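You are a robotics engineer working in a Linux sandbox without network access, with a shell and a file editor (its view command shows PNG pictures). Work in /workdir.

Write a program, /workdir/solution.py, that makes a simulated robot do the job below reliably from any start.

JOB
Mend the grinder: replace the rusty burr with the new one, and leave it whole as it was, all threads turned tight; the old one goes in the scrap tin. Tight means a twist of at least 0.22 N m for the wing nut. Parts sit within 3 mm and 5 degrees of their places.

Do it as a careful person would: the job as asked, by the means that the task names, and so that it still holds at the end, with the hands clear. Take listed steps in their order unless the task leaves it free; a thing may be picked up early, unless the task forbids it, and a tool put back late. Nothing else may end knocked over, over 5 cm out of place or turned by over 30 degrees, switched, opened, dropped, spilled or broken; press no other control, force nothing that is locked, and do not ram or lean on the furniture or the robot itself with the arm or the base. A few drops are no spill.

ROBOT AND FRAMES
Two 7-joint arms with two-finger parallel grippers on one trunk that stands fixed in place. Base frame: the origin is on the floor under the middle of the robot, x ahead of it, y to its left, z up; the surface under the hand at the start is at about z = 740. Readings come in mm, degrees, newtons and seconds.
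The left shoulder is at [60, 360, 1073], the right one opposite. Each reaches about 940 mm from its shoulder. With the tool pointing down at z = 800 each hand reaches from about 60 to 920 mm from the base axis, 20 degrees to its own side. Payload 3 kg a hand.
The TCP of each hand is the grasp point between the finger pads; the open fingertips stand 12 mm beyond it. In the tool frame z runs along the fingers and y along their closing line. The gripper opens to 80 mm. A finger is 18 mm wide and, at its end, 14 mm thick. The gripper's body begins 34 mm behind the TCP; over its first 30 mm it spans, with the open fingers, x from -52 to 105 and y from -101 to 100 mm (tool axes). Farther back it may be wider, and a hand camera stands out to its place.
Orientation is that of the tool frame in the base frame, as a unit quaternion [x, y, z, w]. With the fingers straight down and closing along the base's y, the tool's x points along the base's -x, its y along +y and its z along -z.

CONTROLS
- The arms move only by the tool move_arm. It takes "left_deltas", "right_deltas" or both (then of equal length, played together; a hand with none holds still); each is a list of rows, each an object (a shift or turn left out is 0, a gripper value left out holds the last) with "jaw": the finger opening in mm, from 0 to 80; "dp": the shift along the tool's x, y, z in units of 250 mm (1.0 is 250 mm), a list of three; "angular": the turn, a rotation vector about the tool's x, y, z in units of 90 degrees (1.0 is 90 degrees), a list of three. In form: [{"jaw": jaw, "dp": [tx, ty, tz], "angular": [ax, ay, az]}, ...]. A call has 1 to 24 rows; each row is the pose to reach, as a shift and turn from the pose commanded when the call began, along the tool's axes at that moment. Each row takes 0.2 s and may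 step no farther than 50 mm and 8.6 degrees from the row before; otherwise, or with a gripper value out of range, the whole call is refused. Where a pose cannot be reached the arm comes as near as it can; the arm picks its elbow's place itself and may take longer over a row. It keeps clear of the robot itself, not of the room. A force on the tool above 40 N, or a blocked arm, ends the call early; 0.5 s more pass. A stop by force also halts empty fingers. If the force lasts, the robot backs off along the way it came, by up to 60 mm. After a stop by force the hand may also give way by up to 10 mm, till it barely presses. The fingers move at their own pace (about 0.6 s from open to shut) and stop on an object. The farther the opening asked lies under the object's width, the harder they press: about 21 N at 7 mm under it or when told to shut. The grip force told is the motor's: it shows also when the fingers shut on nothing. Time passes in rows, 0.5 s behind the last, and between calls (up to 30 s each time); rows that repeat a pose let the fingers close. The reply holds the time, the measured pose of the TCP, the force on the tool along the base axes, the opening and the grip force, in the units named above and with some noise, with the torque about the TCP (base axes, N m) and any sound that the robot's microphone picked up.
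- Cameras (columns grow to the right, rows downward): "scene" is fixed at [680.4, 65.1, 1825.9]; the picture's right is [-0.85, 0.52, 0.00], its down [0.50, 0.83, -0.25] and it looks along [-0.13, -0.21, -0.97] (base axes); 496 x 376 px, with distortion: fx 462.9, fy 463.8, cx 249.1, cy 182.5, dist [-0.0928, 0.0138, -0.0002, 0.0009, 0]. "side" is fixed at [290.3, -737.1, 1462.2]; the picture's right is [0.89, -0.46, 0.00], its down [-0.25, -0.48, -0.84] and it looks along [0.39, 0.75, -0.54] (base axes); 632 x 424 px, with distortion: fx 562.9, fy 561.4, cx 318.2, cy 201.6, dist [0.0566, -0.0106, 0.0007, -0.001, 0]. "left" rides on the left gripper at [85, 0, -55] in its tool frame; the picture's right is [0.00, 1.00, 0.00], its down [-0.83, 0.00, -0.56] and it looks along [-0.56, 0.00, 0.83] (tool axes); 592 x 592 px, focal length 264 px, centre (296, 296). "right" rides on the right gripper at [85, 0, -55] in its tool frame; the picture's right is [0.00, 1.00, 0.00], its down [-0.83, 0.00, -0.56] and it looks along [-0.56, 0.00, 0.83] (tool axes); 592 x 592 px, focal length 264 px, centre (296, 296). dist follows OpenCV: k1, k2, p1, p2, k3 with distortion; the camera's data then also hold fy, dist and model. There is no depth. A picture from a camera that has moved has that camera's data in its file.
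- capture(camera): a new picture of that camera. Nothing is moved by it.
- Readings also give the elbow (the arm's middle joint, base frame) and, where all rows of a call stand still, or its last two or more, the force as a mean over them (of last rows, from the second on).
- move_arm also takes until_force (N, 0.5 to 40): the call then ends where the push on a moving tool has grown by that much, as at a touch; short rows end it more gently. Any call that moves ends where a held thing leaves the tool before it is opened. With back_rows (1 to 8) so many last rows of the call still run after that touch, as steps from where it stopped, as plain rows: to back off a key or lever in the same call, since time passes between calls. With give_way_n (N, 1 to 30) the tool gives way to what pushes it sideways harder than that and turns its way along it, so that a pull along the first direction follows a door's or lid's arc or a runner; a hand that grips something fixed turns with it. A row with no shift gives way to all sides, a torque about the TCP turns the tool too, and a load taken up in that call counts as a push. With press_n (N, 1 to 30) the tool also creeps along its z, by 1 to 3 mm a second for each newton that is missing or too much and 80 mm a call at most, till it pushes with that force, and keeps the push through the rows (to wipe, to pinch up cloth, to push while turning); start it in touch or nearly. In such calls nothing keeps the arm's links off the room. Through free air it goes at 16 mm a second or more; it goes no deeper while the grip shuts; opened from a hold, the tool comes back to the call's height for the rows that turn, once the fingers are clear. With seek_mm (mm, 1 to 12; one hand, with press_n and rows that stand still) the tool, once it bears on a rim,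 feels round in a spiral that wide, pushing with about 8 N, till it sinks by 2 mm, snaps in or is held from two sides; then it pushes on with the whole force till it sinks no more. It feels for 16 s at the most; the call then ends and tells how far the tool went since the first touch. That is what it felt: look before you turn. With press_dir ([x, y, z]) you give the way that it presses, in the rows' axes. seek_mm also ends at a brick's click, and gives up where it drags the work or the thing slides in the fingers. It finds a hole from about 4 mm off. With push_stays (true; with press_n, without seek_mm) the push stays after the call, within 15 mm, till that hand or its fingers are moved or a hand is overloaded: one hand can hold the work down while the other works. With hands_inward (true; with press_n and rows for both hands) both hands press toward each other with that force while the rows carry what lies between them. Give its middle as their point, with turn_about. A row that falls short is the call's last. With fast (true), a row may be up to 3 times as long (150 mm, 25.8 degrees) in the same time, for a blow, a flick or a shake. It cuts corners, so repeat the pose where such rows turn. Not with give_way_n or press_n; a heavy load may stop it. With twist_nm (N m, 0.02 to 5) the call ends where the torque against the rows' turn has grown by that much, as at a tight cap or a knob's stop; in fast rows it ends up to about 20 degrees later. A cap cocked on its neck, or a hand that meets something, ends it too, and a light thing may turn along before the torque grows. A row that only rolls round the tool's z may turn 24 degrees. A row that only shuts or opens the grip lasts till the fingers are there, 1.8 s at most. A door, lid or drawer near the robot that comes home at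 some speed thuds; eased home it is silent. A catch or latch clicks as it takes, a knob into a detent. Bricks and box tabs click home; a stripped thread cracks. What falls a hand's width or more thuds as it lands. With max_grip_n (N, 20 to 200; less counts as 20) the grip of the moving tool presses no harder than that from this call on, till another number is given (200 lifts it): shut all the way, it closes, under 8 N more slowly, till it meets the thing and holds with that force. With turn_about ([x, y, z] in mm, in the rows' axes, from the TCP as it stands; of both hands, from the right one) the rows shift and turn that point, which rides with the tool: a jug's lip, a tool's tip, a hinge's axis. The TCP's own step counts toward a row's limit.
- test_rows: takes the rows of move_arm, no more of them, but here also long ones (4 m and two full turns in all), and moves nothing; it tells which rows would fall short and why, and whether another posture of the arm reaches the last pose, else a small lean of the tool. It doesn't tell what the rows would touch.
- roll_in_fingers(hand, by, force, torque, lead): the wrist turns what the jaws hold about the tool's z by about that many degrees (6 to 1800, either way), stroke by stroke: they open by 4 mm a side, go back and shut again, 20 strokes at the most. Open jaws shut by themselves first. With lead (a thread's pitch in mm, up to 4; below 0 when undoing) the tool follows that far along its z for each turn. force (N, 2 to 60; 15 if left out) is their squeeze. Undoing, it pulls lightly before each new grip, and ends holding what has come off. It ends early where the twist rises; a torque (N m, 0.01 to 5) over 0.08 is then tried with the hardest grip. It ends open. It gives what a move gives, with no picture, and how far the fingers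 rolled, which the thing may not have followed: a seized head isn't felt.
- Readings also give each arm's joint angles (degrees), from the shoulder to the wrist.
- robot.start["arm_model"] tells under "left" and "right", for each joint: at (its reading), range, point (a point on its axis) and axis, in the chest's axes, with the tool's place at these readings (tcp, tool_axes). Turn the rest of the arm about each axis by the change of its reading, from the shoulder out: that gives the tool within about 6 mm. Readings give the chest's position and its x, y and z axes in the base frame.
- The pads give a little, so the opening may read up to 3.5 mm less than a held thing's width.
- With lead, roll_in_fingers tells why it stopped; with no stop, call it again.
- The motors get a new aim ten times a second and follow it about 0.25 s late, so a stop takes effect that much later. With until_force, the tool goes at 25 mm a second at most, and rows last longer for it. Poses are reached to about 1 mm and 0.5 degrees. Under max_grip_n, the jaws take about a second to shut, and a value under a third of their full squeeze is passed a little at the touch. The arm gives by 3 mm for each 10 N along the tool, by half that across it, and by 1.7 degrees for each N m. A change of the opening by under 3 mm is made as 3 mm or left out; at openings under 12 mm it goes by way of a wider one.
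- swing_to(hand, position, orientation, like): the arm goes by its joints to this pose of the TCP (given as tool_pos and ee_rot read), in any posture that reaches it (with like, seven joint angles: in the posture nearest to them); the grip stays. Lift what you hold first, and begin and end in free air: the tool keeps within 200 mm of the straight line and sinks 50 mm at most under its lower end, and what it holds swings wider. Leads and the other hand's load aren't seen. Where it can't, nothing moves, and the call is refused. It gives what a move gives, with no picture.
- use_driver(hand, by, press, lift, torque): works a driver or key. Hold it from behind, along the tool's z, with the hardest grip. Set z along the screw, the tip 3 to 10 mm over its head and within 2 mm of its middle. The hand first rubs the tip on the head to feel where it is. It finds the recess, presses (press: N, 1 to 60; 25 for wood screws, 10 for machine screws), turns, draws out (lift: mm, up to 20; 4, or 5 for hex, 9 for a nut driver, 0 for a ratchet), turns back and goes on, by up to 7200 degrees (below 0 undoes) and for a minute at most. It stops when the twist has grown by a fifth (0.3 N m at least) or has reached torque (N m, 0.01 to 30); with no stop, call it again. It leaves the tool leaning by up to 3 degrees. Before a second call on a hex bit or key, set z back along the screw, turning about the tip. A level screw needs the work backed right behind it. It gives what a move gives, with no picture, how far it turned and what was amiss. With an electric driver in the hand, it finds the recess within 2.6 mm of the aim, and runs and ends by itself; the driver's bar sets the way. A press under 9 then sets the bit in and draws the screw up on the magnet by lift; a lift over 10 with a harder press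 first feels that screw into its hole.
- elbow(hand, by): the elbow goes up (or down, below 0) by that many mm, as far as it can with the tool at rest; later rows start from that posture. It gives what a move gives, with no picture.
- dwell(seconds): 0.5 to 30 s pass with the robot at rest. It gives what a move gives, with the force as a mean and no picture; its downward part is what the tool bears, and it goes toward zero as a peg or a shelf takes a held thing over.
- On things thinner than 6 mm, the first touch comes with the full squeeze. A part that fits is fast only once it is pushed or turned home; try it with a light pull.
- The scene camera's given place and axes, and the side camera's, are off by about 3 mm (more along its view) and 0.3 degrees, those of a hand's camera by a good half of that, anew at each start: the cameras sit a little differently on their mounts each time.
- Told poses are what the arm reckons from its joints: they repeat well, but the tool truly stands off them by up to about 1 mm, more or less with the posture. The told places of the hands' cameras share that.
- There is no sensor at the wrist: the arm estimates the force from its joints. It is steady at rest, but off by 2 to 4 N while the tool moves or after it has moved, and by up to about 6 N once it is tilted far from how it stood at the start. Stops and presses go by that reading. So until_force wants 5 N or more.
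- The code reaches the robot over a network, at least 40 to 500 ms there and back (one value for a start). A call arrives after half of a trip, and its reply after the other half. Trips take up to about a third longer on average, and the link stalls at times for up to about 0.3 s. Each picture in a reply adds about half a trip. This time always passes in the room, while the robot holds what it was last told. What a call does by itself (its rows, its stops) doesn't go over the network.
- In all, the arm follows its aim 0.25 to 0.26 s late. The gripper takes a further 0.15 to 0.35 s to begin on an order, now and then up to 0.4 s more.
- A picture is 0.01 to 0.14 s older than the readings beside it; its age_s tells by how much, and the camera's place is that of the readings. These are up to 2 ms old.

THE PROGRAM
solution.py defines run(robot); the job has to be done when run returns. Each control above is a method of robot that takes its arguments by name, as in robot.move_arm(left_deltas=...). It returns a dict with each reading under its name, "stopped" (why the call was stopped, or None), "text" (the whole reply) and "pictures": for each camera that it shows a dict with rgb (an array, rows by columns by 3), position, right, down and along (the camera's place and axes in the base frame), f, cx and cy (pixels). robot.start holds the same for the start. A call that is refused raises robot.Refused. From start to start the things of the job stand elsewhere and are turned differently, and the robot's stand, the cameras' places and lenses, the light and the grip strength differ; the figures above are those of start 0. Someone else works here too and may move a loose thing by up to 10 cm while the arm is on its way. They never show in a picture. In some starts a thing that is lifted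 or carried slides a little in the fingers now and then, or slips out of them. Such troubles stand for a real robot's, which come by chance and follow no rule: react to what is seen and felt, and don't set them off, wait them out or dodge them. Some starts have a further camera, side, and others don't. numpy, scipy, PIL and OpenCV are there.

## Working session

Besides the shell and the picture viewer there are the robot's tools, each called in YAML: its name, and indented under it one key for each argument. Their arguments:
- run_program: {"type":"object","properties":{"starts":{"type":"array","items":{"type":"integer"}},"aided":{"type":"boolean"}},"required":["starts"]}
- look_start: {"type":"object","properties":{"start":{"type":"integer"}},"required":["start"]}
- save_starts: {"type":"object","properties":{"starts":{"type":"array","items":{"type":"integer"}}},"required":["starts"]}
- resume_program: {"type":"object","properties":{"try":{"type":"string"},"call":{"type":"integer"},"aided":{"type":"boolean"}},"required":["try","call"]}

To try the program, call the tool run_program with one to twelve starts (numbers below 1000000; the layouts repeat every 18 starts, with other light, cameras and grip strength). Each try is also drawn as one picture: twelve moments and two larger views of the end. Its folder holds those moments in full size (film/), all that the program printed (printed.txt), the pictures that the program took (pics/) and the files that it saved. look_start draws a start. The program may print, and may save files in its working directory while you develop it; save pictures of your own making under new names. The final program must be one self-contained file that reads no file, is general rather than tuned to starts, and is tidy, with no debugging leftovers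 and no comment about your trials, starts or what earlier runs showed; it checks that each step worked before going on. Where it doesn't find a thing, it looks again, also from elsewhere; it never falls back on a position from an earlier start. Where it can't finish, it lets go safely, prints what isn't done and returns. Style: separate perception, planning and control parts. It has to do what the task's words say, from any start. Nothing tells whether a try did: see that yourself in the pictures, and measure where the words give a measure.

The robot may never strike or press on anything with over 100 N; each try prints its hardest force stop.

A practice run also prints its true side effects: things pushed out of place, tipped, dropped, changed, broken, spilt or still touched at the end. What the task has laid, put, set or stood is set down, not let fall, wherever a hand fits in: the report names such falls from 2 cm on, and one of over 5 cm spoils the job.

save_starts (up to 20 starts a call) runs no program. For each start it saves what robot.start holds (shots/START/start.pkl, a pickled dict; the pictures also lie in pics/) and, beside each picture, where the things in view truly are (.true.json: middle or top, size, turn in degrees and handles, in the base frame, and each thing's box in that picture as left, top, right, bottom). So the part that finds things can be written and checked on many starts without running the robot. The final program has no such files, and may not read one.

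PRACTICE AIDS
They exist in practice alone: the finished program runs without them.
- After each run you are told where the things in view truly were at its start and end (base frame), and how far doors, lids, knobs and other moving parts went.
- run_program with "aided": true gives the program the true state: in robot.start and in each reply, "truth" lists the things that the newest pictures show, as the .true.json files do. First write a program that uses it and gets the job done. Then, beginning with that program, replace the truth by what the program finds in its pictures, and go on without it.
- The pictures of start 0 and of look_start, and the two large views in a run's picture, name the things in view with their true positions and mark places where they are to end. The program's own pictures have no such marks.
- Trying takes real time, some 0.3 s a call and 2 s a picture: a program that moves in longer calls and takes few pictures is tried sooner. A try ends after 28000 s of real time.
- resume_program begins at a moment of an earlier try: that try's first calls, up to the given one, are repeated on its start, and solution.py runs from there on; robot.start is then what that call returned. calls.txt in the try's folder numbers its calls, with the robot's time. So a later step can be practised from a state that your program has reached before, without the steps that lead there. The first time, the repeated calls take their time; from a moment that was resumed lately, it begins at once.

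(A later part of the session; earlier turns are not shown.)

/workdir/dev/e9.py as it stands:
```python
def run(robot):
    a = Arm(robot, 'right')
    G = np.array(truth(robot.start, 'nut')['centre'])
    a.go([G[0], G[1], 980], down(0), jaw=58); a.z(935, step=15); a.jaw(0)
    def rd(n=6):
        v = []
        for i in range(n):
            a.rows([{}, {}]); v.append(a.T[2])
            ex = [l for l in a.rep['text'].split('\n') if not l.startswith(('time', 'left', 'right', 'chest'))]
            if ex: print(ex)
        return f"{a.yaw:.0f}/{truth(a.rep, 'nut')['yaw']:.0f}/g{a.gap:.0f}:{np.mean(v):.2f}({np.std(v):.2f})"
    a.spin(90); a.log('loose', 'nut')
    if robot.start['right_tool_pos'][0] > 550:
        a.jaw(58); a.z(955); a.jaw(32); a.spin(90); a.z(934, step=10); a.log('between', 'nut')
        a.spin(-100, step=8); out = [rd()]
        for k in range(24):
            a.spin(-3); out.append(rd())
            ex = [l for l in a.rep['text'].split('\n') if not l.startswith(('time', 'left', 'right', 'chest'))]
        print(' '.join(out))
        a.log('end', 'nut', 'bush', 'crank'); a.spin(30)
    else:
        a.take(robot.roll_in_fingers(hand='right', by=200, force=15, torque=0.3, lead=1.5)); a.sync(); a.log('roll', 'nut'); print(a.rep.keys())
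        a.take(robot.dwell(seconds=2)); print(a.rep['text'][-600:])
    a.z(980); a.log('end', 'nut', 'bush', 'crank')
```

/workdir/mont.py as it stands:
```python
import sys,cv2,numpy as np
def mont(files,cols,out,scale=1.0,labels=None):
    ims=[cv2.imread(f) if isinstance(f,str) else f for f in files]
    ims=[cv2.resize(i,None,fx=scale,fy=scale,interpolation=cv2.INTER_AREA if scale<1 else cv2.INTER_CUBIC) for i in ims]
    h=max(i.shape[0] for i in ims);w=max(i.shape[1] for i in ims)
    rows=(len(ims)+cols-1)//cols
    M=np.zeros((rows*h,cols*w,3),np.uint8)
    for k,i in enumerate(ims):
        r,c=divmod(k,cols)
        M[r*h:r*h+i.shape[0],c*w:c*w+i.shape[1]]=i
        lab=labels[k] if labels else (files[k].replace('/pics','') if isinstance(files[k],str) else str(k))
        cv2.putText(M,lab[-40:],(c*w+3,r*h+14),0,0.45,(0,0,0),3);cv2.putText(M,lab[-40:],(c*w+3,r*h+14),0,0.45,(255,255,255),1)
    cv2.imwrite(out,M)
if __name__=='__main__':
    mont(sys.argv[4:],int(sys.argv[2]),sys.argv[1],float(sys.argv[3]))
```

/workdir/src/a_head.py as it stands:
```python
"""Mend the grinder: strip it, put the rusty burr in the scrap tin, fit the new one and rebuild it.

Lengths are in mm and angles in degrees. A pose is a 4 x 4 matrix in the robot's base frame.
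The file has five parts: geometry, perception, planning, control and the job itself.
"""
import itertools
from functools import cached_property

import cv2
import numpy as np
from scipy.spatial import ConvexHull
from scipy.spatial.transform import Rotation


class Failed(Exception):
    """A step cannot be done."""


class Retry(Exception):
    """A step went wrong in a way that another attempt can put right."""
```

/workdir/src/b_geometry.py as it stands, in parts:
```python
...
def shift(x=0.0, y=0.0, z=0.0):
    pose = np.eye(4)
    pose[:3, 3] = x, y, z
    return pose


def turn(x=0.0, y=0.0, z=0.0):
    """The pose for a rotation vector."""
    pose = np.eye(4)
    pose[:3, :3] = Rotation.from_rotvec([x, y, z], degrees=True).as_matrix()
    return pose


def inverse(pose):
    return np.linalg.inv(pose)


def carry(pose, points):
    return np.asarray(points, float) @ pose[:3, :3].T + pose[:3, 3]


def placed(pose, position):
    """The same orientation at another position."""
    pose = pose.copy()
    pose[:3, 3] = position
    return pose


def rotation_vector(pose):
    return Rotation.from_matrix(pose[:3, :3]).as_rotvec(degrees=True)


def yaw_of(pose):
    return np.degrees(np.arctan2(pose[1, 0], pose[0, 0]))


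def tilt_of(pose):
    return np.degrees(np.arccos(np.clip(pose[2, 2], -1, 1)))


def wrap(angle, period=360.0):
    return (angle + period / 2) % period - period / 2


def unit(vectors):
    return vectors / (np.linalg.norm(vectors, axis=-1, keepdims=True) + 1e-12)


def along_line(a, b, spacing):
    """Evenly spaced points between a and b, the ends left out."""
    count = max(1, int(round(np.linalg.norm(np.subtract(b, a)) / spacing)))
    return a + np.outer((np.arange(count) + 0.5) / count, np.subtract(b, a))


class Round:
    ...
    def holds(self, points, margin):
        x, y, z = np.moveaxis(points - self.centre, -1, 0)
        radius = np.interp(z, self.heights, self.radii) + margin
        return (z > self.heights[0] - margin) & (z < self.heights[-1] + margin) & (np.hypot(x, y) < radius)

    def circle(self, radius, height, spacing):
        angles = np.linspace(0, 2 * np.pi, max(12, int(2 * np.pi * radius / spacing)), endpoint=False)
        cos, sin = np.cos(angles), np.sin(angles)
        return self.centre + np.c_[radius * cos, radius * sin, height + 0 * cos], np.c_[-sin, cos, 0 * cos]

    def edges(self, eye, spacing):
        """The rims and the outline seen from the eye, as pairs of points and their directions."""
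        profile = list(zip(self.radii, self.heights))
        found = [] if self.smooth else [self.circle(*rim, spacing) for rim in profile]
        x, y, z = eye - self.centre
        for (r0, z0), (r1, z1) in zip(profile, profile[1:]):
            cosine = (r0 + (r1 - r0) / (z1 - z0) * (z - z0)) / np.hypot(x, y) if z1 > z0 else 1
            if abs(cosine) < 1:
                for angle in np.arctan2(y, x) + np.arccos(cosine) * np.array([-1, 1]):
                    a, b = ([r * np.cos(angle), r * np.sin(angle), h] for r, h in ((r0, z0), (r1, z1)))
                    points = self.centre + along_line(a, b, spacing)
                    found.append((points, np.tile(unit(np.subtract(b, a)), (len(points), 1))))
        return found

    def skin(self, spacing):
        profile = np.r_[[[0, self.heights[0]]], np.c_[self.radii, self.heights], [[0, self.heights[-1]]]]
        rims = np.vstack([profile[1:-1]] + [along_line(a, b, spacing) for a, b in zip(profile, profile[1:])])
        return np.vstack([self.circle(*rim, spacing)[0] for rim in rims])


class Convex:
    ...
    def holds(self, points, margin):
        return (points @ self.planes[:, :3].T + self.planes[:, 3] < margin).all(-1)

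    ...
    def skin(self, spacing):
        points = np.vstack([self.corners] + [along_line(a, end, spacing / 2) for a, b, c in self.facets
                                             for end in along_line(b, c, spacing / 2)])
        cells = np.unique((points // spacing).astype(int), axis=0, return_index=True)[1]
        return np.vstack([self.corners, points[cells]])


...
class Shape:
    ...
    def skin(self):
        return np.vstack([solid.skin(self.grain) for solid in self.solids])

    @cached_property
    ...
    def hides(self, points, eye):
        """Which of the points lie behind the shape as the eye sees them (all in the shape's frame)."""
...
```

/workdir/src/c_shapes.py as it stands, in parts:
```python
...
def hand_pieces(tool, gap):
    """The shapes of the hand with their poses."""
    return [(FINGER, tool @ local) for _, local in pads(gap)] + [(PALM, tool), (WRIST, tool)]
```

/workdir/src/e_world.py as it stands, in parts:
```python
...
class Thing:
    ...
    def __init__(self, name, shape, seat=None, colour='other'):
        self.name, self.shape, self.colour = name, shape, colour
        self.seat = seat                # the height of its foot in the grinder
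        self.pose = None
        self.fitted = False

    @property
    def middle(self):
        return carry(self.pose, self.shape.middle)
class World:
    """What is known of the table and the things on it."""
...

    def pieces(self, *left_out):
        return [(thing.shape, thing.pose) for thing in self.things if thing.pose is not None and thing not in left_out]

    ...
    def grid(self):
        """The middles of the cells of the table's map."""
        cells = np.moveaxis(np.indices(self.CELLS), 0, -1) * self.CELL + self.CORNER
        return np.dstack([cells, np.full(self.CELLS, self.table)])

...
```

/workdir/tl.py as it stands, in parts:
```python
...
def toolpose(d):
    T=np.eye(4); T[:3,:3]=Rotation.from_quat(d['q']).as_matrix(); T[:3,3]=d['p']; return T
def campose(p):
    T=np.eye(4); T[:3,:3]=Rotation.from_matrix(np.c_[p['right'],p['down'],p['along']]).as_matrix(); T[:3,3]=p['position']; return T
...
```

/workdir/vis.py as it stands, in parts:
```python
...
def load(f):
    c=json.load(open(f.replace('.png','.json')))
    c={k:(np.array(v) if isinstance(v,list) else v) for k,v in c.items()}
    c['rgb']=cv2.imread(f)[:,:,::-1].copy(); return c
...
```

View /workdir/v/a.png

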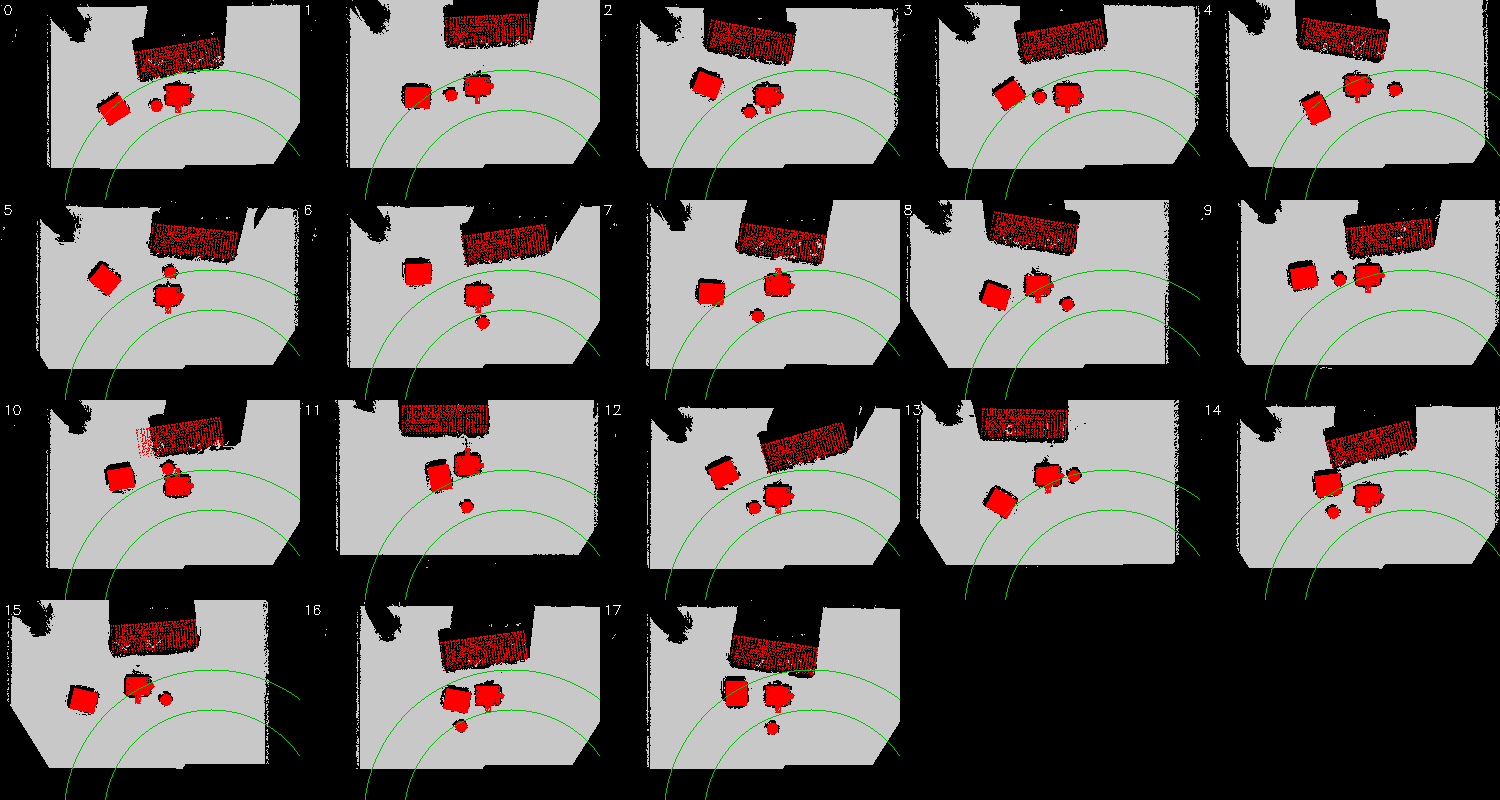

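```bash
cd /workdir; cat > src/f_planning.py <<'E'


# ======================================================================================
# Planning: what the arms reach, how to grip the parts, where to put them and how to get there
# ======================================================================================

def pointing(position, yaw=0.0, lean=0.0):
    """The tool pointing down but for a lean toward the yaw's direction, with its camera behind."""
    return shift(*position) @ turn(z=yaw) @ turn(y=180 - lean)


class Arm:
    """The kinematics of one arm."""

    ELBOW = (36.0, 135.0)               # the elbow is neither stretched nor folded up
    LINK = 62.0                         # the radius of the forearm and the wrist

    def __init__(self, start, side):
        model = start['arm_model'][side]
        chest = placed(np.eye(4), start['chest position'])
        chest[:3, :3] = np.transpose(start['chest axes'])
        self.rest, self.ranges = np.array(model['at']), np.array(model['range']) + [2.0, -2.0]
        self.ranges[3] = self.ELBOW
        self.points, self.axes = carry(chest, model['point']), unit(model['axis'] @ chest[:3, :3].T)
        self.tool = placed(np.eye(4), carry(chest, model['tcp']))
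        self.tool[:3, :3] = chest[:3, :3] @ np.transpose(model['tool_axes'])
        self.shoulder = self.points[0]

    def forward(self, joints):
        """The tool's pose, and a point and a direction for each joint's axis."""
        pose, points, axes = np.eye(4), [], []
        turns = Rotation.from_rotvec(self.axes * (joints - self.rest)[:, None], degrees=True).as_matrix()
        for point, axis, rotation in zip(self.points, self.axes, turns):
            points.append(carry(pose, point))
            axes.append(pose[:3, :3] @ axis)
            pose[:3, :3] = pose[:3, :3] @ rotation
            pose[:3, 3] = points[-1] - pose[:3, :3] @ point
        return pose @ self.tool, np.array(points), np.array(axes)

    def bearing(self, tool):
        x, y = tool[:2, 3] - self.shoulder[:2]
        return np.degrees(np.arctan2(y, x))

    def yaws(self, tool):
        """The least and the greatest yaw to which the last joint can roll the upright tool at this place."""
        return np.sort(self.bearing(tool) + self.ranges[6] * np.sign(self.axes[6, 2]))

    def yaw(self, tool):
        """The tool's yaw, counted on through the last joint's whole range."""
        middle = self.yaws(tool).mean()
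        return middle + wrap(np.degrees(np.arctan2(-tool[0, 1], tool[1, 1])) - middle)

    def solve(self, tool):
        """Joint angles for the tool's pose, with the elbow up; None if it is out of reach."""
        joints = np.array([0.0, 25.0, 0.0, 80.0, 0.0, 80.0, 0.0])
        joints[0] = self.bearing(tool) * np.sign(self.axes[0, 2])
        joints[6] = (self.yaw(tool) - self.bearing(tool)) * np.sign(self.axes[6, 2])
        free = np.ones(7)
        for _ in range(40):
            pose, points, axes = self.forward(joints)
            error = np.r_[(tool - pose)[:3, 3] / 300, np.radians(rotation_vector(tool @ inverse(pose)))]
            if np.linalg.norm(error) < 3e-3:
                return joints
            jacobian = np.vstack([np.cross(axes, pose[:3, 3] - points).T / 300, axes.T]) * free
            step = np.degrees(jacobian.T @ np.linalg.solve(jacobian @ jacobian.T + 1e-3 * np.eye(6), error))
            joints = np.clip(joints + step * min(1, 15 / (np.abs(step).max() + 1e-9)), *self.ranges.T)
            free = np.where((joints[:, None] == self.ranges).any(1), 0.1, 1.0)
        return None

    def strain(self, joints):
        """How awkward a posture is: small with all joints in the middle of their ranges."""
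        share = (joints - self.ranges.mean(1)) / np.ptp(self.ranges, axis=1) * 2
        return (0.2 * share ** 2 + share ** 6).sum()

    def links(self, joints):
        """Points along the middle of the forearm and the wrist."""
        _, points, axes = self.forward(joints)
        elbow, wrist, flange = points[3], points[4], points[6]
        corner = flange + axes[6] * ((wrist - flange) @ axes[6])
        return np.vstack([along_line(elbow, wrist, 40), wrist, along_line(wrist, corner, 30)])

    def between(self, start, goal, length, angle):
        """Poses from start to goal, no farther apart than length and angle, rolling the way that the wrist can."""
        swing = self.yaw(goal) - self.yaw(start)
        rest = rotation_vector(inverse(start) @ turn(z=-swing) @ goal)
        way = (goal - start)[:3, 3]
        count = int(np.ceil(max(np.linalg.norm(way) / length, (abs(swing) + np.linalg.norm(rest)) / angle, 1)))
        return [placed(turn(z=swing * t) @ start @ turn(*rest * t), start[:3, 3] + way * t)
                for t in np.arange(1, count + 1) / count]


class Grip(NamedTuple):
    """A way to hold a part."""
    tool: np.ndarray                    # the tool's pose in the part's frame
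    width: float
    opening: float


def grips(width, opening, *stances):
    """Grips of one width, each stance being the TCP's place ahead of the part's axis, its height and the lean."""
    return [Grip(pointing((ahead, 0, height), 0, lean), width, opening) for ahead, height, lean in stances]


GRIPS = {
    NUT: [Grip(pointing((0, 0, 22), 90), 45.6, 58)],
    BUSH: grips(28, 45, (0, 13, 0), (-2, 13.5, 20)),
    CRANK: grips(29, 45, (0, 13, 0), (0, 13.5, 15)),
    BELL: grips(54, 75, (0, 73, 45), (0, 73, 56)),
    RUNNER: grips(17, 35, (0, 88, 0), (-1, 87, 15), (-2, 86, 30)),
    BURR: grips(54, 70, (0, 13, 0), (-1, 14.5, 15), (-2, 16, 28), (-4, 15, 56)),
}


def alike(shape, pose):
    """The poses in which a shape fills the same room."""
    return [pose @ turn(z=yaw) for yaw in range(0, 360, shape.period or 15)]


class Planner:
    """Chooses poses and ways that an arm reaches without touching anything."""

    TRAVEL = 105.0                      # the least height over the table at which the hand and its load travel
    MARGIN = 10.0                       # kept from all things but those being worked on

    def __init__(self, world):
        self.world = world

    def clear(self, arm, tool, gap, load=(), near=(), margin=MARGIN, joints=None):
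        """Whether the hand and its load, a list of (shape, pose in the tool), keep off the table and the things.

        The fingers and the load may come close to the things in near.
        """
        hand = hand_pieces(tool, gap)
        working, body = hand[:2] + [(shape, tool @ held) for shape, held in load], hand[2:]
        if min(lowest(*piece) for piece in body) < self.world.table + 5:
            return False
        if min(lowest(*piece) for piece in working) < self.world.table - 1:
            return False
        for thing in self.world.obstacles():
            points = carry(thing.pose, thing.shape.skin)
            if thing in near:
                checks = [(piece, 1.0) for piece in body] + [(piece, -1.0) for piece in working[:2]]
            else:
                checks = [(piece, margin) for piece in working + body]
            if any(shape.touches(carry(inverse(pose), points), room + thing.doubt) for (shape, pose), room in checks):
                return False
            if joints is not None and cdist(arm.links(joints), points[::5]).min() < arm.LINK + margin:
                return False
        return True

    def stance(self, arm, tools, gap, near, rise):
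        """The least awkward of the tool poses that is clear and within reach, as is the way up from it; or None."""
        options = []
        for tool in tools:
            heights = [shift(z=height) @ tool for height in np.linspace(0, rise, 4)]
            if all(self.clear(arm, pose, gap, near=near) for pose in heights):
                low = arm.solve(tool)
                high = None if low is None else arm.solve(heights[-1])
                if high is not None and self.clear(arm, tool, gap, near=near, joints=low):
                    options.append((arm.strain(low) + arm.strain(high), tool))
        return min(options, key=lambda option: option[0], default=(None, None))[1]

    def route(self, arm, start, goal, gap, load):
        """Poses that lead up from start, across and down to goal, no higher than is needed."""
        def least_height(tool):
            pieces = hand_pieces(tool, gap) + [(shape, tool @ held) for shape, held in load]
            return tool[2, 3] + self.world.table + self.TRAVEL - min(lowest(*piece) for piece in pieces)

        floor = max(least_height(pose) for pose in [start, *arm.between(start, goal, 1000, 20)])
        for margin, extra in itertools.product((15, 8, 3), range(0, 260, 20)):
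            up, down = (shift(z=max(0, floor + extra - pose[2, 3])) @ pose for pose in (start, goal))
            way = arm.between(up, down, 20, 12)
            if all(self.clear(arm, pose, gap, load, margin=margin) for pose in way[1:-1]):
                return [up, down, goal]
        raise Retry('there is no clear way')

    def parking(self, part, arms):
        """Free places on the table, well away from the other things and handy for all the arms; the best first."""
        world = self.world
        room = cv2.distanceTransform(world.bare.astype(np.uint8), cv2.DIST_L2, 5) * world.CELL
        places = world.grid()[::4, ::4][room[::4, ::4] > part.shape.radius + 35]
        cost = 0.1 * np.linalg.norm(places - world.base.pose[:3, 3], axis=1)
        for arm in arms:
            reach = np.linalg.norm((places - arm.shoulder)[:, :2], axis=1)
            cost += np.maximum(0, 570 - reach) + 2 * np.maximum(0, reach - 700)
        for thing in world.obstacles():
            apart = cdist(places[:, :2], carry(thing.pose, thing.shape.skin[::7])[:, :2]).min(1)
            wanted = 150 if max(thing.shape.height, part.shape.height) > 45 else 80
            cost += np.maximum(0, wanted - apart) + 1000 * (apart < part.shape.radius + 20)
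        return places[np.argsort(cost)]
E
python3 - <<'E'
import re
p='/workdir/src/a_head.py'; s=open(p).read()
s=s.replace("from functools import cached_property\n","from functools import cached_property\nfrom typing import NamedTuple\n").replace("from scipy.spatial.transform","from scipy.spatial.distance import cdist\nfrom scipy.spatial.transform")
open(p,'w').write(s)
p='/workdir/src/b_geometry.py'; s=open(p).read()
s=s.replace('''    def edges(self, eye, spacing):
        pieces =''','''    def touches(self, points, margin):
        """Whether any of the points is within the margin of the solids."""
        points = points[np.linalg.norm(points - self.middle, axis=1) < self.radius + margin]
        return len(points) > 0 and any(solid.holds(points, margin).any() for solid in self.solids)

    def edges(self, eye, spacing):
        pieces =''')
s=s.replace('''        return np.vstack([solid.skin(self.grain) for solid in self.solids])
''','''        points = np.vstack([solid.skin(self.grain) for solid in self.solids + self.hollows])
        return points[~np.any([hollow.holds(points, -0.1) for hollow in self.hollows], axis=0)] if self.hollows else points
''')
s+='''

def lowest(shape, pose):
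    return min(carry(pose, solid.corners)[:, 2].min() for solid in shape.solids)
'''
open(p,'w').write(s)
E
python3 - <<'E'
import sys; sys.path.insert(0,'/workdir')
from tl import *
for n in 'NUT BUSH CRANK BELL RUNNER BURR BASE SPINDLE TIN LEAFLET'.split(): print(n,len(globals()[n].skin))
E
```

```text
NUT 553
BUSH 421
CRANK 795
BELL 1582
RUNNER 1190
BURR 612
BASE 2009
SPINDLE 552
TIN 3978
LEAFLET 1832
```

```bash
cd /workdir; python3 - <<'E'
p='/workdir/src/b_geometry.py'; s=open(p).read()
s=s.replace('''        return points[~np.any([hollow.holds(points, -0.1) for hollow in self.hollows], axis=0)] if self.hollows else points
''','''        around = np.array(list(itertools.product((-0.6, 0, 0.6), repeat=3)))
        return points[self.holds(points[:, None] + around).any(1)] if self.hollows else points
''')
open(p,'w').write(s)
p='/workdir/src/e_world.py'; s=open(p).read()
s=s.replace('''        self.fitted = False

''','''        self.fitted = False
        self.doubt = 0.0

''',1).replace('''    def pieces(self, *left_out):''','''    def obstacles(self):
        return [thing for thing in self.things if thing.pose is not None]

    def pieces(self, *left_out):''')
open(p,'w').write(s)
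E
cat > t.py <<'E'
from tl import *
import time
for n in 'NUT BUSH CRANK BELL RUNNER BURR BASE SPINDLE TIN LEAFLET'.split(): print(n,len(globals()[n].skin),end=' ')
print()
def world(s):
    W=pickle.load(open(f'data/{s+18}/world.pkl','rb')); w=World(); w.bare=W['bare']; w.table=740
    for t in w.things:
        t.pose=W['poses'][t.name].copy(); t.pose[2,3]+=740-W['table']
    w.base.pose=w.spindle.pose
    return w
def desc(arm,t):
    if t is None: return '--'
    j=arm.solve(t); return '%.0f/%.0f(%.0f)'%(arm.yaw(t),180-tilt_of(t),j[3])
for s in map(int,sys.argv[1:]):
    t0=time.time(); w=world(s); st=pickle.load(open(f'shots/{s}/start.pkl','rb')); R,L=Arm(st,'right'),Arm(st,'left'); P=Planner(w); out=[]
    for part in (w.nut,w.bush,w.crank,w.bell,w.runner,w.old_burr):
        near=[x for x in w.grinder if x.pose is not None]; pose=part.pose; part.pose=None
        rise=max(182+12-part.seat,25)
        for g in GRIPS[part.shape]:
            t=P.stance(R,[p@g.tool for p in alike(part.shape,pose)],g.opening,near,rise)
            if t is not None: break
        out.append(part.name[:4]+' '+desc(R,t))
        if part is w.old_burr: break
        for place in P.parking(part,[R,L] if part is w.bell else [R])[:10]:
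            pose=placed(pose,place); t=P.stance(R,[p@g.tool for p in alike(part.shape,pose)],g.opening,[],50)
            if t is not None: break
        part.pose=pose; out.append('>(%.0f,%.0f) '%tuple(place[:2])+desc(R,t))
    G=GRIPS[BURR]; stand=w.bell.pose@shift(z=82); nb=w.new_burr.pose
    out.append('| stand '+desc(R,P.stance(R,[p@G[3].tool for p in alike(BURR,stand)],70,[w.bell],50)))
    for nm,pose,near,gap in (('tin',w.tin.pose@shift(z=4),[w.tin],60),('new',nb,[w.new_burr],70)):
        for a in (R,L): out.append(nm+' '+' '.join(desc(a,P.stance(a,[p@g.tool for p in alike(BURR,pose)],gap,near,60)) for g in G[:3]))
    print(s,*out,'%.0fs'%(time.time()-t0),flush=True)
E
python3 t.py 0 5 8 9 10 11 13 15 16
```

```text
NUT 457 BUSH 325 CRANK 719 BELL 1269 RUNNER 1145 BURR 564 BASE 2009 SPINDLE 552 TIN 2714 LEAFLET 1832 
0 wing -0/0(107) >(670,-420) -0/0(111) bush 60/0(108) >(530,-20) 75/0(118) cran -90/0(108) >(610,-580) -90/0(115) bell 105/45(101) >(450,-160) 180/45(117) runn 90/0(108) >(390,100) 90/0(124) rust 105/56(96) | stand 150/56(119) tin 93/0(79) 78/15(91) 78/28(97) tin -87/0(117) -132/15(112) -132/28(106) new 75/0(108) -30/15(113) 240/28(83) new -90/0(83) -105/15(88) -105/28(90) 7s
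5 wing -0/0(104) >(570,60) -0/0(99) bush 60/0(104) >(670,-380) 45/0(111) cran -90/0(105) >(410,100) 270/0(118) bell 120/45(90) >(490,-100) 210/45(97) runn 90/0(105) >(710,-540) -0/0(98) rust 105/56(95) | stand 195/56(87) tin -- -- -- tin -54/0(83) -84/15(87) -84/28(89) new -- 120/15(58) -- new -- -- -- 7s
8 wing 0/0(68) >(530,120) 180/0(96) bush 75/0(69) >(730,-220) 60/0(92) cran -90/0(69) >(630,-360) -90/0(120) bell 90/45(86) >(490,-40) 165/45(102) runn 90/0(69) >(410,240) 90/0(92) rust 90/56(84) | stand 150/56(103) tin -- 27/15(43) 27/28(63) tin -63/0(109) -78/15(112) -153/28(85) new 60/0(112) 120/15(109) 120/28(104) new -90/0(68) -90/15(79) -75/28(89) 9s
9 wing -0/0(74) >(590,-20) -0/0(107) bush 60/0(74) >(670,-340) 45/0(111) cran -90/0(75) >(730,-500) -90/0(92) bell 90/45(82) >(570,120) 120/45(90) runn 90/0(75) >(410,220) 90/0(97) rust 90/56(78) | stand 120/56(89) tin -- -- -- tin -66/0(79) -51/15(91) -36/28(100) new 60/0(55) 60/15(74) -15/28(79) new -75/0(54) -60/15(73) -60/28(82) 7s
10 wing 0/0(95) >(570,-20) 0/0(111) bush 60/0(95) >(630,-400) 45/0(120) cran -90/0(95) >(730,-540) -90/0(89) bell 105/45(88) >(550,140) 120/45(92) runn 90/0(95) >(570,-620) 0/0(122) rust 90/56(94) | stand 120/56(91) tin -- 39/15(50) 54/28(65) tin -66/0(72) -51/15(86) -36/28(95) new -- -- -- new -- -- -- 7s
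11 wing 0/0(47) >(730,-340) 0/0(97) bush 60/0(48) >(650,-280) 45/0(115) cran -90/0(49) >(530,20) -90/0(112) bell 75/45(76) >(570,120) 120/45(90) runn 0/15(75) >(630,-480) 90/15(117) rust 75/56(74) | stand 120/56(89) tin 71/0(48) -34/15(62) -34/28(68) tin -79/0(48) -49/15(72) -64/28(78) new 75/0(114) 135/15(109) 135/28(102) new -90/0(72) -90/15(83) -90/28(88) 7s
13 wing 0/0(57) >(670,-240) 0/0(109) bush 75/0(58) >(570,60) 90/0(99) cran -90/0(59) >(750,-400) -90/0(90) bell 75/45(85) >(550,-100) 150/45(100) runn 90/0(59) >(410,100) 90/0(121) rust 90/56(73) | stand 135/56(103) tin 90/0(38) 90/15(63) 105/28(64) tin -60/0(115) -90/15(116) -165/28(91) new 60/0(75) 60/15(86) 75/28(86) new -- -- -- 7s
15 wing 0/0(69) >(510,100) 180/0(104) bush 75/0(70) >(710,-220) 60/0(98) cran -90/0(70) >(410,240) 270/0(89) bell 90/45(87) >(490,-60) 165/45(104) runn 90/0(70) >(750,-380) 0/0(93) rust 90/56(84) | stand 150/56(104) tin -- -- 32/28(42) tin -58/0(116) -148/15(106) -148/28(94) new 60/0(106) 120/15(103) 90/28(109) new -90/0(60) -30/15(80) 0/28(83) 8s
16 wing -0/0(110) >(670,-480) -0/0(109) bush 60/0(111) >(530,0) 90/0(116) cran -90/0(111) >(570,-620) -90/0(120) bell 105/45(101) >(570,120) 120/45(91) runn 90/0(111) >(390,180) 90/0(108) rust 105/56(95) | stand 120/56(90) tin 49/0(103) 139/15(96) 184/28(71) tin -86/0(75) -71/15(88) -56/28(97) new 75/0(130) 195/15(119) 135/28(121) new -90/0(101) -165/15(93) -60/28(117) 7s
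```

```bash
cd /workdir; cat >> tl.py <<'E'
def world(s):
    W=pickle.load(open(f'/workdir/data/{s+18}/world.pkl','rb')); w=World(); w.bare=W['bare']; w.table=740
    for t in w.things:
        t.pose=W['poses'][t.name].copy(); t.pose[2,3]+=740-W['table']
    w.base.pose=w.spindle.pose
    return w
def why(w,arm,tool,gap,near=()):
    out=[]; hp=hand_pieces(tool,gap); j=arm.solve(tool)
    if j is None: out.append('noIK')
    for th in w.obstacles():
        pts=carry(th.pose,th.shape.skin)
        for nm,(sh,po) in zip(('f1','f2','palm','wrist'),hp):
            for m in (-1,1,3,6,10):
                if sh.touches(carry(inverse(po),pts),m) and not (th in near and m>1): out.append(f'{nm}-{th.name}<{m}'); break
        if j is not None:
            d=cdist(arm.links(j),pts).min()-arm.LINK
            if d<10: out.append(f'link-{th.name} {d:.0f}')
    return out
E
cat > t.py <<'E'
from tl import *
for s in (5,10):
    w=world(s); st=pickle.load(open(f'shots/{s}/start.pkl','rb')); R=Arm(st,'right')
    for p in w.grinder[2:]: p.pose=None
    print(s,w.leaflet.pose[:2,3],yaw_of(w.leaflet.pose))
    for yaw in range(-90,230,15):
        print(yaw,*[why(w,R,placed(turn(z=yaw),w.new_burr.pose[:3,3])@g.tool,70,[w.new_burr]) for g in GRIPS[BURR][:2]])
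E
python3 t.py
```

```text
5 [ 965.71 -270.01] -95.8498258835636
-90 ['f2-grinder<3', 'palm-grinder<-1', 'palm-spindle<10', 'link-spindle -4'] ['f2-grinder<3', 'palm-grinder<-1', 'palm-spindle<10', 'link-spindle -10']
-75 ['f2-grinder<10', 'palm-grinder<-1', 'palm-spindle<6', 'link-spindle -4'] ['f2-grinder<3', 'palm-grinder<-1', 'palm-spindle<3', 'link-spindle -20']
-60 ['palm-grinder<3', 'link-spindle -4'] ['palm-grinder<-1', 'palm-spindle<6', 'link-spindle -29']
-45 ['link-spindle -4'] ['palm-grinder<6', 'wrist-spindle<6', 'link-spindle -33']
-30 ['wrist-grinder<-1', 'link-spindle -4'] ['wrist-grinder<-1', 'wrist-spindle<-1', 'link-spindle -34']
-15 ['wrist-grinder<-1', 'wrist-spindle<3', 'link-spindle -4'] ['wrist-grinder<-1', 'wrist-spindle<-1', 'link-spindle -31']
0 ['wrist-grinder<-1', 'wrist-spindle<3', 'link-spindle -4'] ['wrist-grinder<-1', 'wrist-spindle<-1', 'link-spindle -25']
15 ['wrist-grinder<-1', 'link-spindle -4'] ['wrist-grinder<-1', 'wrist-spindle<-1', 'link-spindle -18']
30 ['wrist-grinder<6', 'link-spindle -4'] ['palm-grinder<10', 'wrist-grinder<6', 'wrist-spindle<-1', 'link-spindle -12']
45 ['palm-grinder<10', 'link-spindle -4'] ['palm-grinder<-1', 'palm-spindle<10', 'link-spindle -6']
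60 ['f1-grinder<10', 'palm-grinder<-1', 'link-spindle -4'] ['f1-grinder<6', 'palm-grinder<-1', 'palm-spindle<1', 'link-spindle 0']
75 ['f1-grinder<3', 'palm-grinder<-1', 'palm-spindle<10', 'link-spindle -4'] ['f1-grinder<1', 'palm-grinder<-1', 'palm-spindle<10', 'link-spindle 8']
90 ['f1-grinder<3', 'palm-grinder<-1', 'palm-spindle<10', 'link-spindle -4'] ['f1-grinder<6', 'palm-grinder<-1', 'palm-spindle<10', 'palm-leaflet<10']
105 ['f1-grinder<10', 'palm-grinder<-1', 'palm-spindle<6', 'link-spindle -4'] ['palm-grinder<-1', 'palm-leaflet<10']
120 ['palm-grinder<3', 'link-spindle -4'] []
135 ['link-spindle -4'] ['wrist-leaflet<10']
150 ['link-spindle -4'] ['wrist-leaflet<3']
165 ['link-spindle -4'] ['noIK', 'wrist-leaflet<-1']
180 ['link-spindle -4'] ['noIK', 'wrist-leaflet<1']
195 ['link-spindle -4'] ['noIK', 'wrist-leaflet<3']
210 ['link-spindle -4'] ['noIK', 'wrist-leaflet<10']
225 ['palm-grinder<10', 'link-spindle -2'] ['noIK']
10 [ 988.37 -196.04] -81.56132089362964
-90 ['f2-grinder<-1', 'palm-grinder<-1', 'link-spindle -19', 'palm-leaflet<1'] ['f2-grinder<-1', 'palm-grinder<-1', 'palm-leaflet<1']
-75 ['f2-grinder<-1', 'palm-grinder<-1', 'palm-spindle<-1', 'link-spindle -19', 'palm-leaflet<1'] ['f2-grinder<-1', 'palm-grinder<-1', 'palm-spindle<6', 'link-spindle 7', 'palm-leaflet<1']
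-60 ['f2-grinder<-1', 'palm-grinder<-1', 'palm-spindle<-1', 'link-spindle -19', 'palm-leaflet<3'] ['f2-grinder<-1', 'palm-grinder<-1', 'palm-spindle<-1', 'link-spindle 0', 'palm-leaflet<10']
-45 ['f2-grinder<-1', 'palm-grinder<-1', 'palm-spindle<-1', 'link-spindle -19'] ['f2-grinder<-1', 'palm-grinder<-1', 'palm-spindle<-1', 'link-spindle -6']
-30 ['f2-grinder<1', 'palm-grinder<-1', 'link-spindle -19'] ['f2-grinder<-1', 'palm-grinder<-1', 'palm-spindle<-1', 'link-spindle -12']
-15 ['palm-grinder<3', 'wrist-grinder<10', 'wrist-spindle<1', 'link-spindle -19'] ['f2-grinder<10', 'palm-grinder<-1', 'wrist-grinder<10', 'palm-spindle<6', 'wrist-spindle<-1', 'link-spindle -18']
0 ['wrist-grinder<-1', 'link-spindle -19'] ['palm-grinder<1', 'wrist-grinder<-1', 'wrist-spindle<-1', 'link-spindle -25']
15 ['wrist-grinder<-1', 'wrist-spindle<-1', 'link-spindle -19'] ['palm-grinder<10', 'wrist-grinder<-1', 'wrist-spindle<-1', 'link-spindle -33']
30 ['wrist-grinder<-1', 'wrist-spindle<-1', 'link-spindle -19'] ['palm-grinder<10', 'wrist-grinder<-1', 'wrist-spindle<-1', 'link-spindle -38']
45 ['wrist-grinder<-1', 'wrist-spindle<1', 'link-spindle -19'] ['palm-grinder<10', 'wrist-grinder<-1', 'wrist-spindle<-1', 'link-spindle -39']
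60 ['f1-grinder<3', 'wrist-grinder<-1', 'link-spindle -19'] ['f1-grinder<3', 'palm-grinder<1', 'wrist-grinder<-1', 'wrist-spindle<-1', 'link-spindle -37']
75 ['f1-grinder<-1', 'palm-grinder<3', 'wrist-grinder<10', 'wrist-spindle<1', 'link-spindle -19', 'palm-leaflet<3'] ['f1-grinder<-1', 'palm-grinder<-1', 'wrist-grinder<10', 'palm-spindle<6', 'wrist-spindle<1', 'link-spindle -35', 'palm-leaflet<6']
90 ['f1-grinder<-1', 'palm-grinder<-1', 'link-spindle -19', 'palm-leaflet<1'] ['f1-grinder<-1', 'palm-grinder<-1', 'palm-spindle<-1', 'link-spindle -30', 'palm-leaflet<3']
105 ['f1-grinder<-1', 'palm-grinder<-1', 'palm-spindle<-1', 'link-spindle -19', 'palm-leaflet<1'] ['f1-grinder<-1', 'palm-grinder<-1', 'palm-spindle<-1', 'link-spindle -23', 'palm-leaflet<1']
120 ['f1-grinder<-1', 'palm-grinder<-1', 'palm-spindle<-1', 'link-spindle -19', 'palm-leaflet<3'] ['f1-grinder<-1', 'palm-grinder<-1', 'palm-spindle<-1', 'link-spindle -15', 'palm-leaflet<-1']
135 ['f1-grinder<-1', 'palm-grinder<-1', 'palm-spindle<-1', 'link-spindle -19'] ['noIK', 'f1-grinder<-1', 'palm-grinder<-1', 'palm-spindle<10', 'palm-leaflet<3', 'wrist-leaflet<10']
150 ['f1-grinder<1', 'palm-grinder<-1', 'link-spindle -19'] ['noIK', 'f1-grinder<6', 'palm-grinder<-1', 'palm-leaflet<10', 'wrist-leaflet<-1']
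165 ['palm-grinder<3', 'wrist-grinder<3', 'wrist-spindle<1', 'link-spindle -19', 'wrist-leaflet<10'] ['noIK', 'wrist-grinder<10', 'wrist-leaflet<-1']
180 ['wrist-grinder<-1', 'link-spindle -19', 'wrist-leaflet<10'] ['noIK', 'wrist-grinder<10', 'wrist-leaflet<-1']
195 ['wrist-grinder<3', 'link-spindle -19', 'wrist-leaflet<10'] ['noIK', 'wrist-leaflet<-1']
210 ['wrist-grinder<6', 'link-spindle -19', 'wrist-leaflet<6'] ['noIK', 'wrist-leaflet<-1']
225 ['wrist-grinder<1', 'link-spindle -20'] ['noIK', 'f2-grinder<10', 'palm-leaflet<10', 'wrist-leaflet<-1']
```

```bash
cd /workdir; cat > t.py <<'E'
from tl import *
import os
ims=[]
for s in range(18):
    st=pickle.load(open(f'shots/{s}/start.pkl','rb'))
    if 'side' in st['pictures']:
        ims.append(st['pictures']['side']['rgb'][:,:,::-1].copy())
print(len(ims))
mont(ims[:9],3,'v/a.png',0.8)
E
python3 t.py; ls runs/007_start0/film runs/008_start0/film runs/010_start0/film
```

```text
18
runs/010_start0/film:
00_0s.png
01_7s.png
02_13s.png
03_25s.png
04_31s.png
05_37s.png
06_43s.png
07_49s.png
08_55s.png
09_67s.png
10_73s.png
11_73s.pngls: cannot access 'runs/007_start0/film': No such file or directory
ls: cannot access 'runs/008_start0/film': No such file or directory
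```

View /workdir/runs/009_start1/film.png

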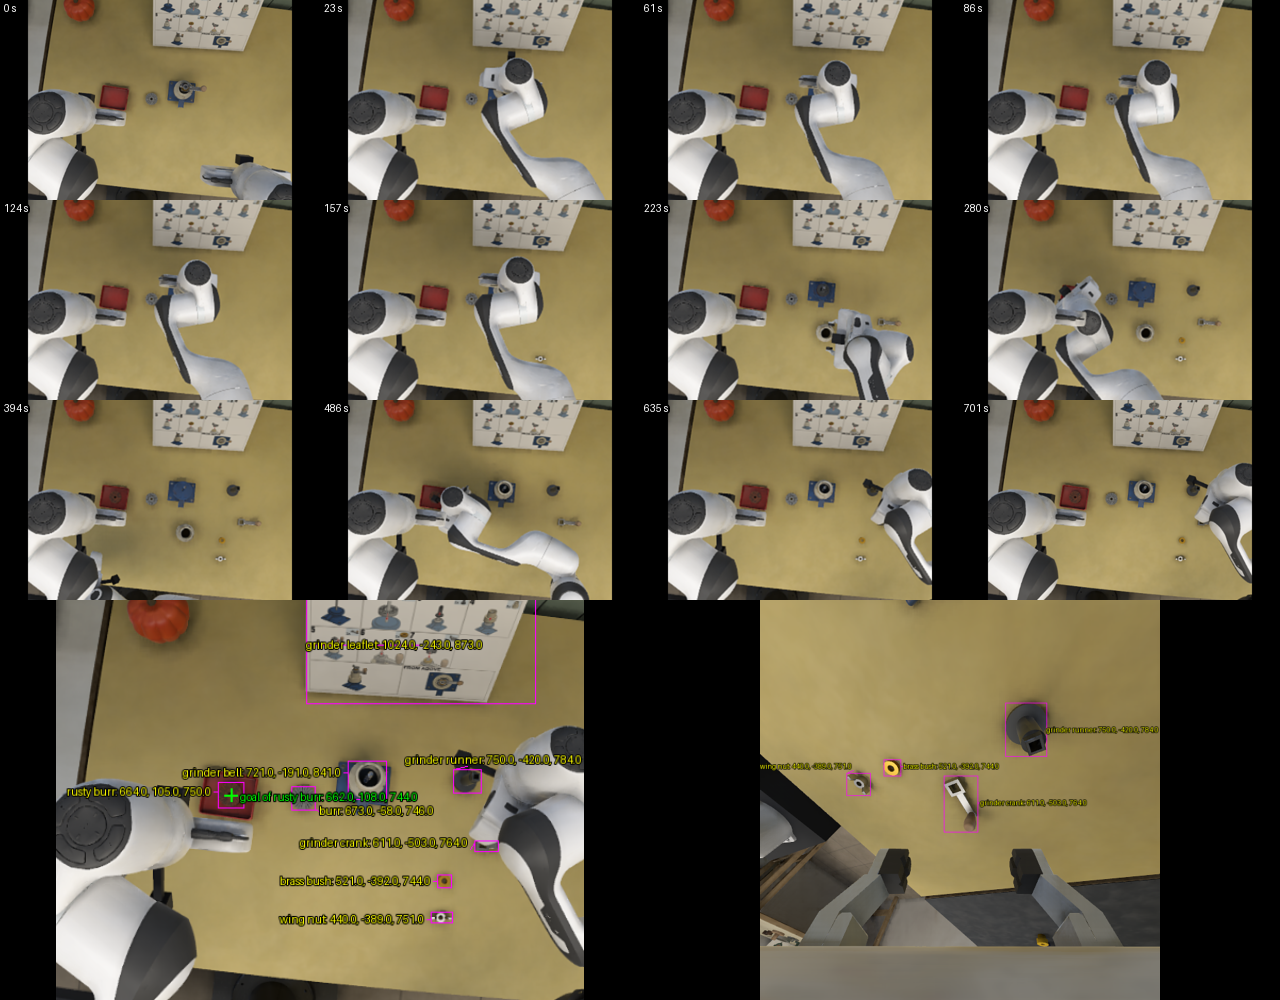

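```bash
cd /workdir; cat > t.py <<'E'
from tl import *
ims=[]
def proj(p,P):
    L=carry(inverse(campose(p)),P)
    K=np.array([[p['f'],0,p['cx']-.5],[0,p.get('fy',p['f']),p['cy']-.5],[0,0,1]])
    return cv2.projectPoints(L,np.zeros(3),np.zeros(3),K,np.array(p.get('dist',[0]*5),float))[0][:,0]
for s in range(18):
    st=pickle.load(open(f'shots/{s}/start.pkl','rb'))
    for cam in('side',):
      p=st['pictures'][cam]
      for side in('right','left'):
        T=toolpose(dict(q=st[side+'_ee_rot'],p=st[side+'_tool_pos']))
        c=proj(p,carry(T,[[0,0,-80],[0,0,0]]))
        H,W=p['rgb'].shape[:2]
        if not(60<c[0,0]<W-60 and 50<c[0,1]<H-40): continue
        eye=carry(inverse(T),p['position'])
        sc=264/p['f']*np.linalg.norm(eye)/500*3.2
        r=int(190/sc); x0,y0=(c[0]-r).astype(int)
        im=cv2.warpAffine(p['rgb'][:,:,::-1],np.array([[sc,0,-x0*sc],[0,sc,-y0*sc]]),(380,380),flags=cv2.INTER_CUBIC)
        for sh in(PALM,WRIST):
            P,_=sh.edges(eye,4); P=P[~sh.hides(P,eye)]
            for x,y in (proj(p,carry(T,P))-[x0,y0])*sc: cv2.circle(im,(int(x),int(y)),1,(0,0,255),-1)
        ims.append(im)
print(len(ims))
mont(ims[:12],4,'v/a.png',1)
E
python3 t.py
```

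```text
18
```

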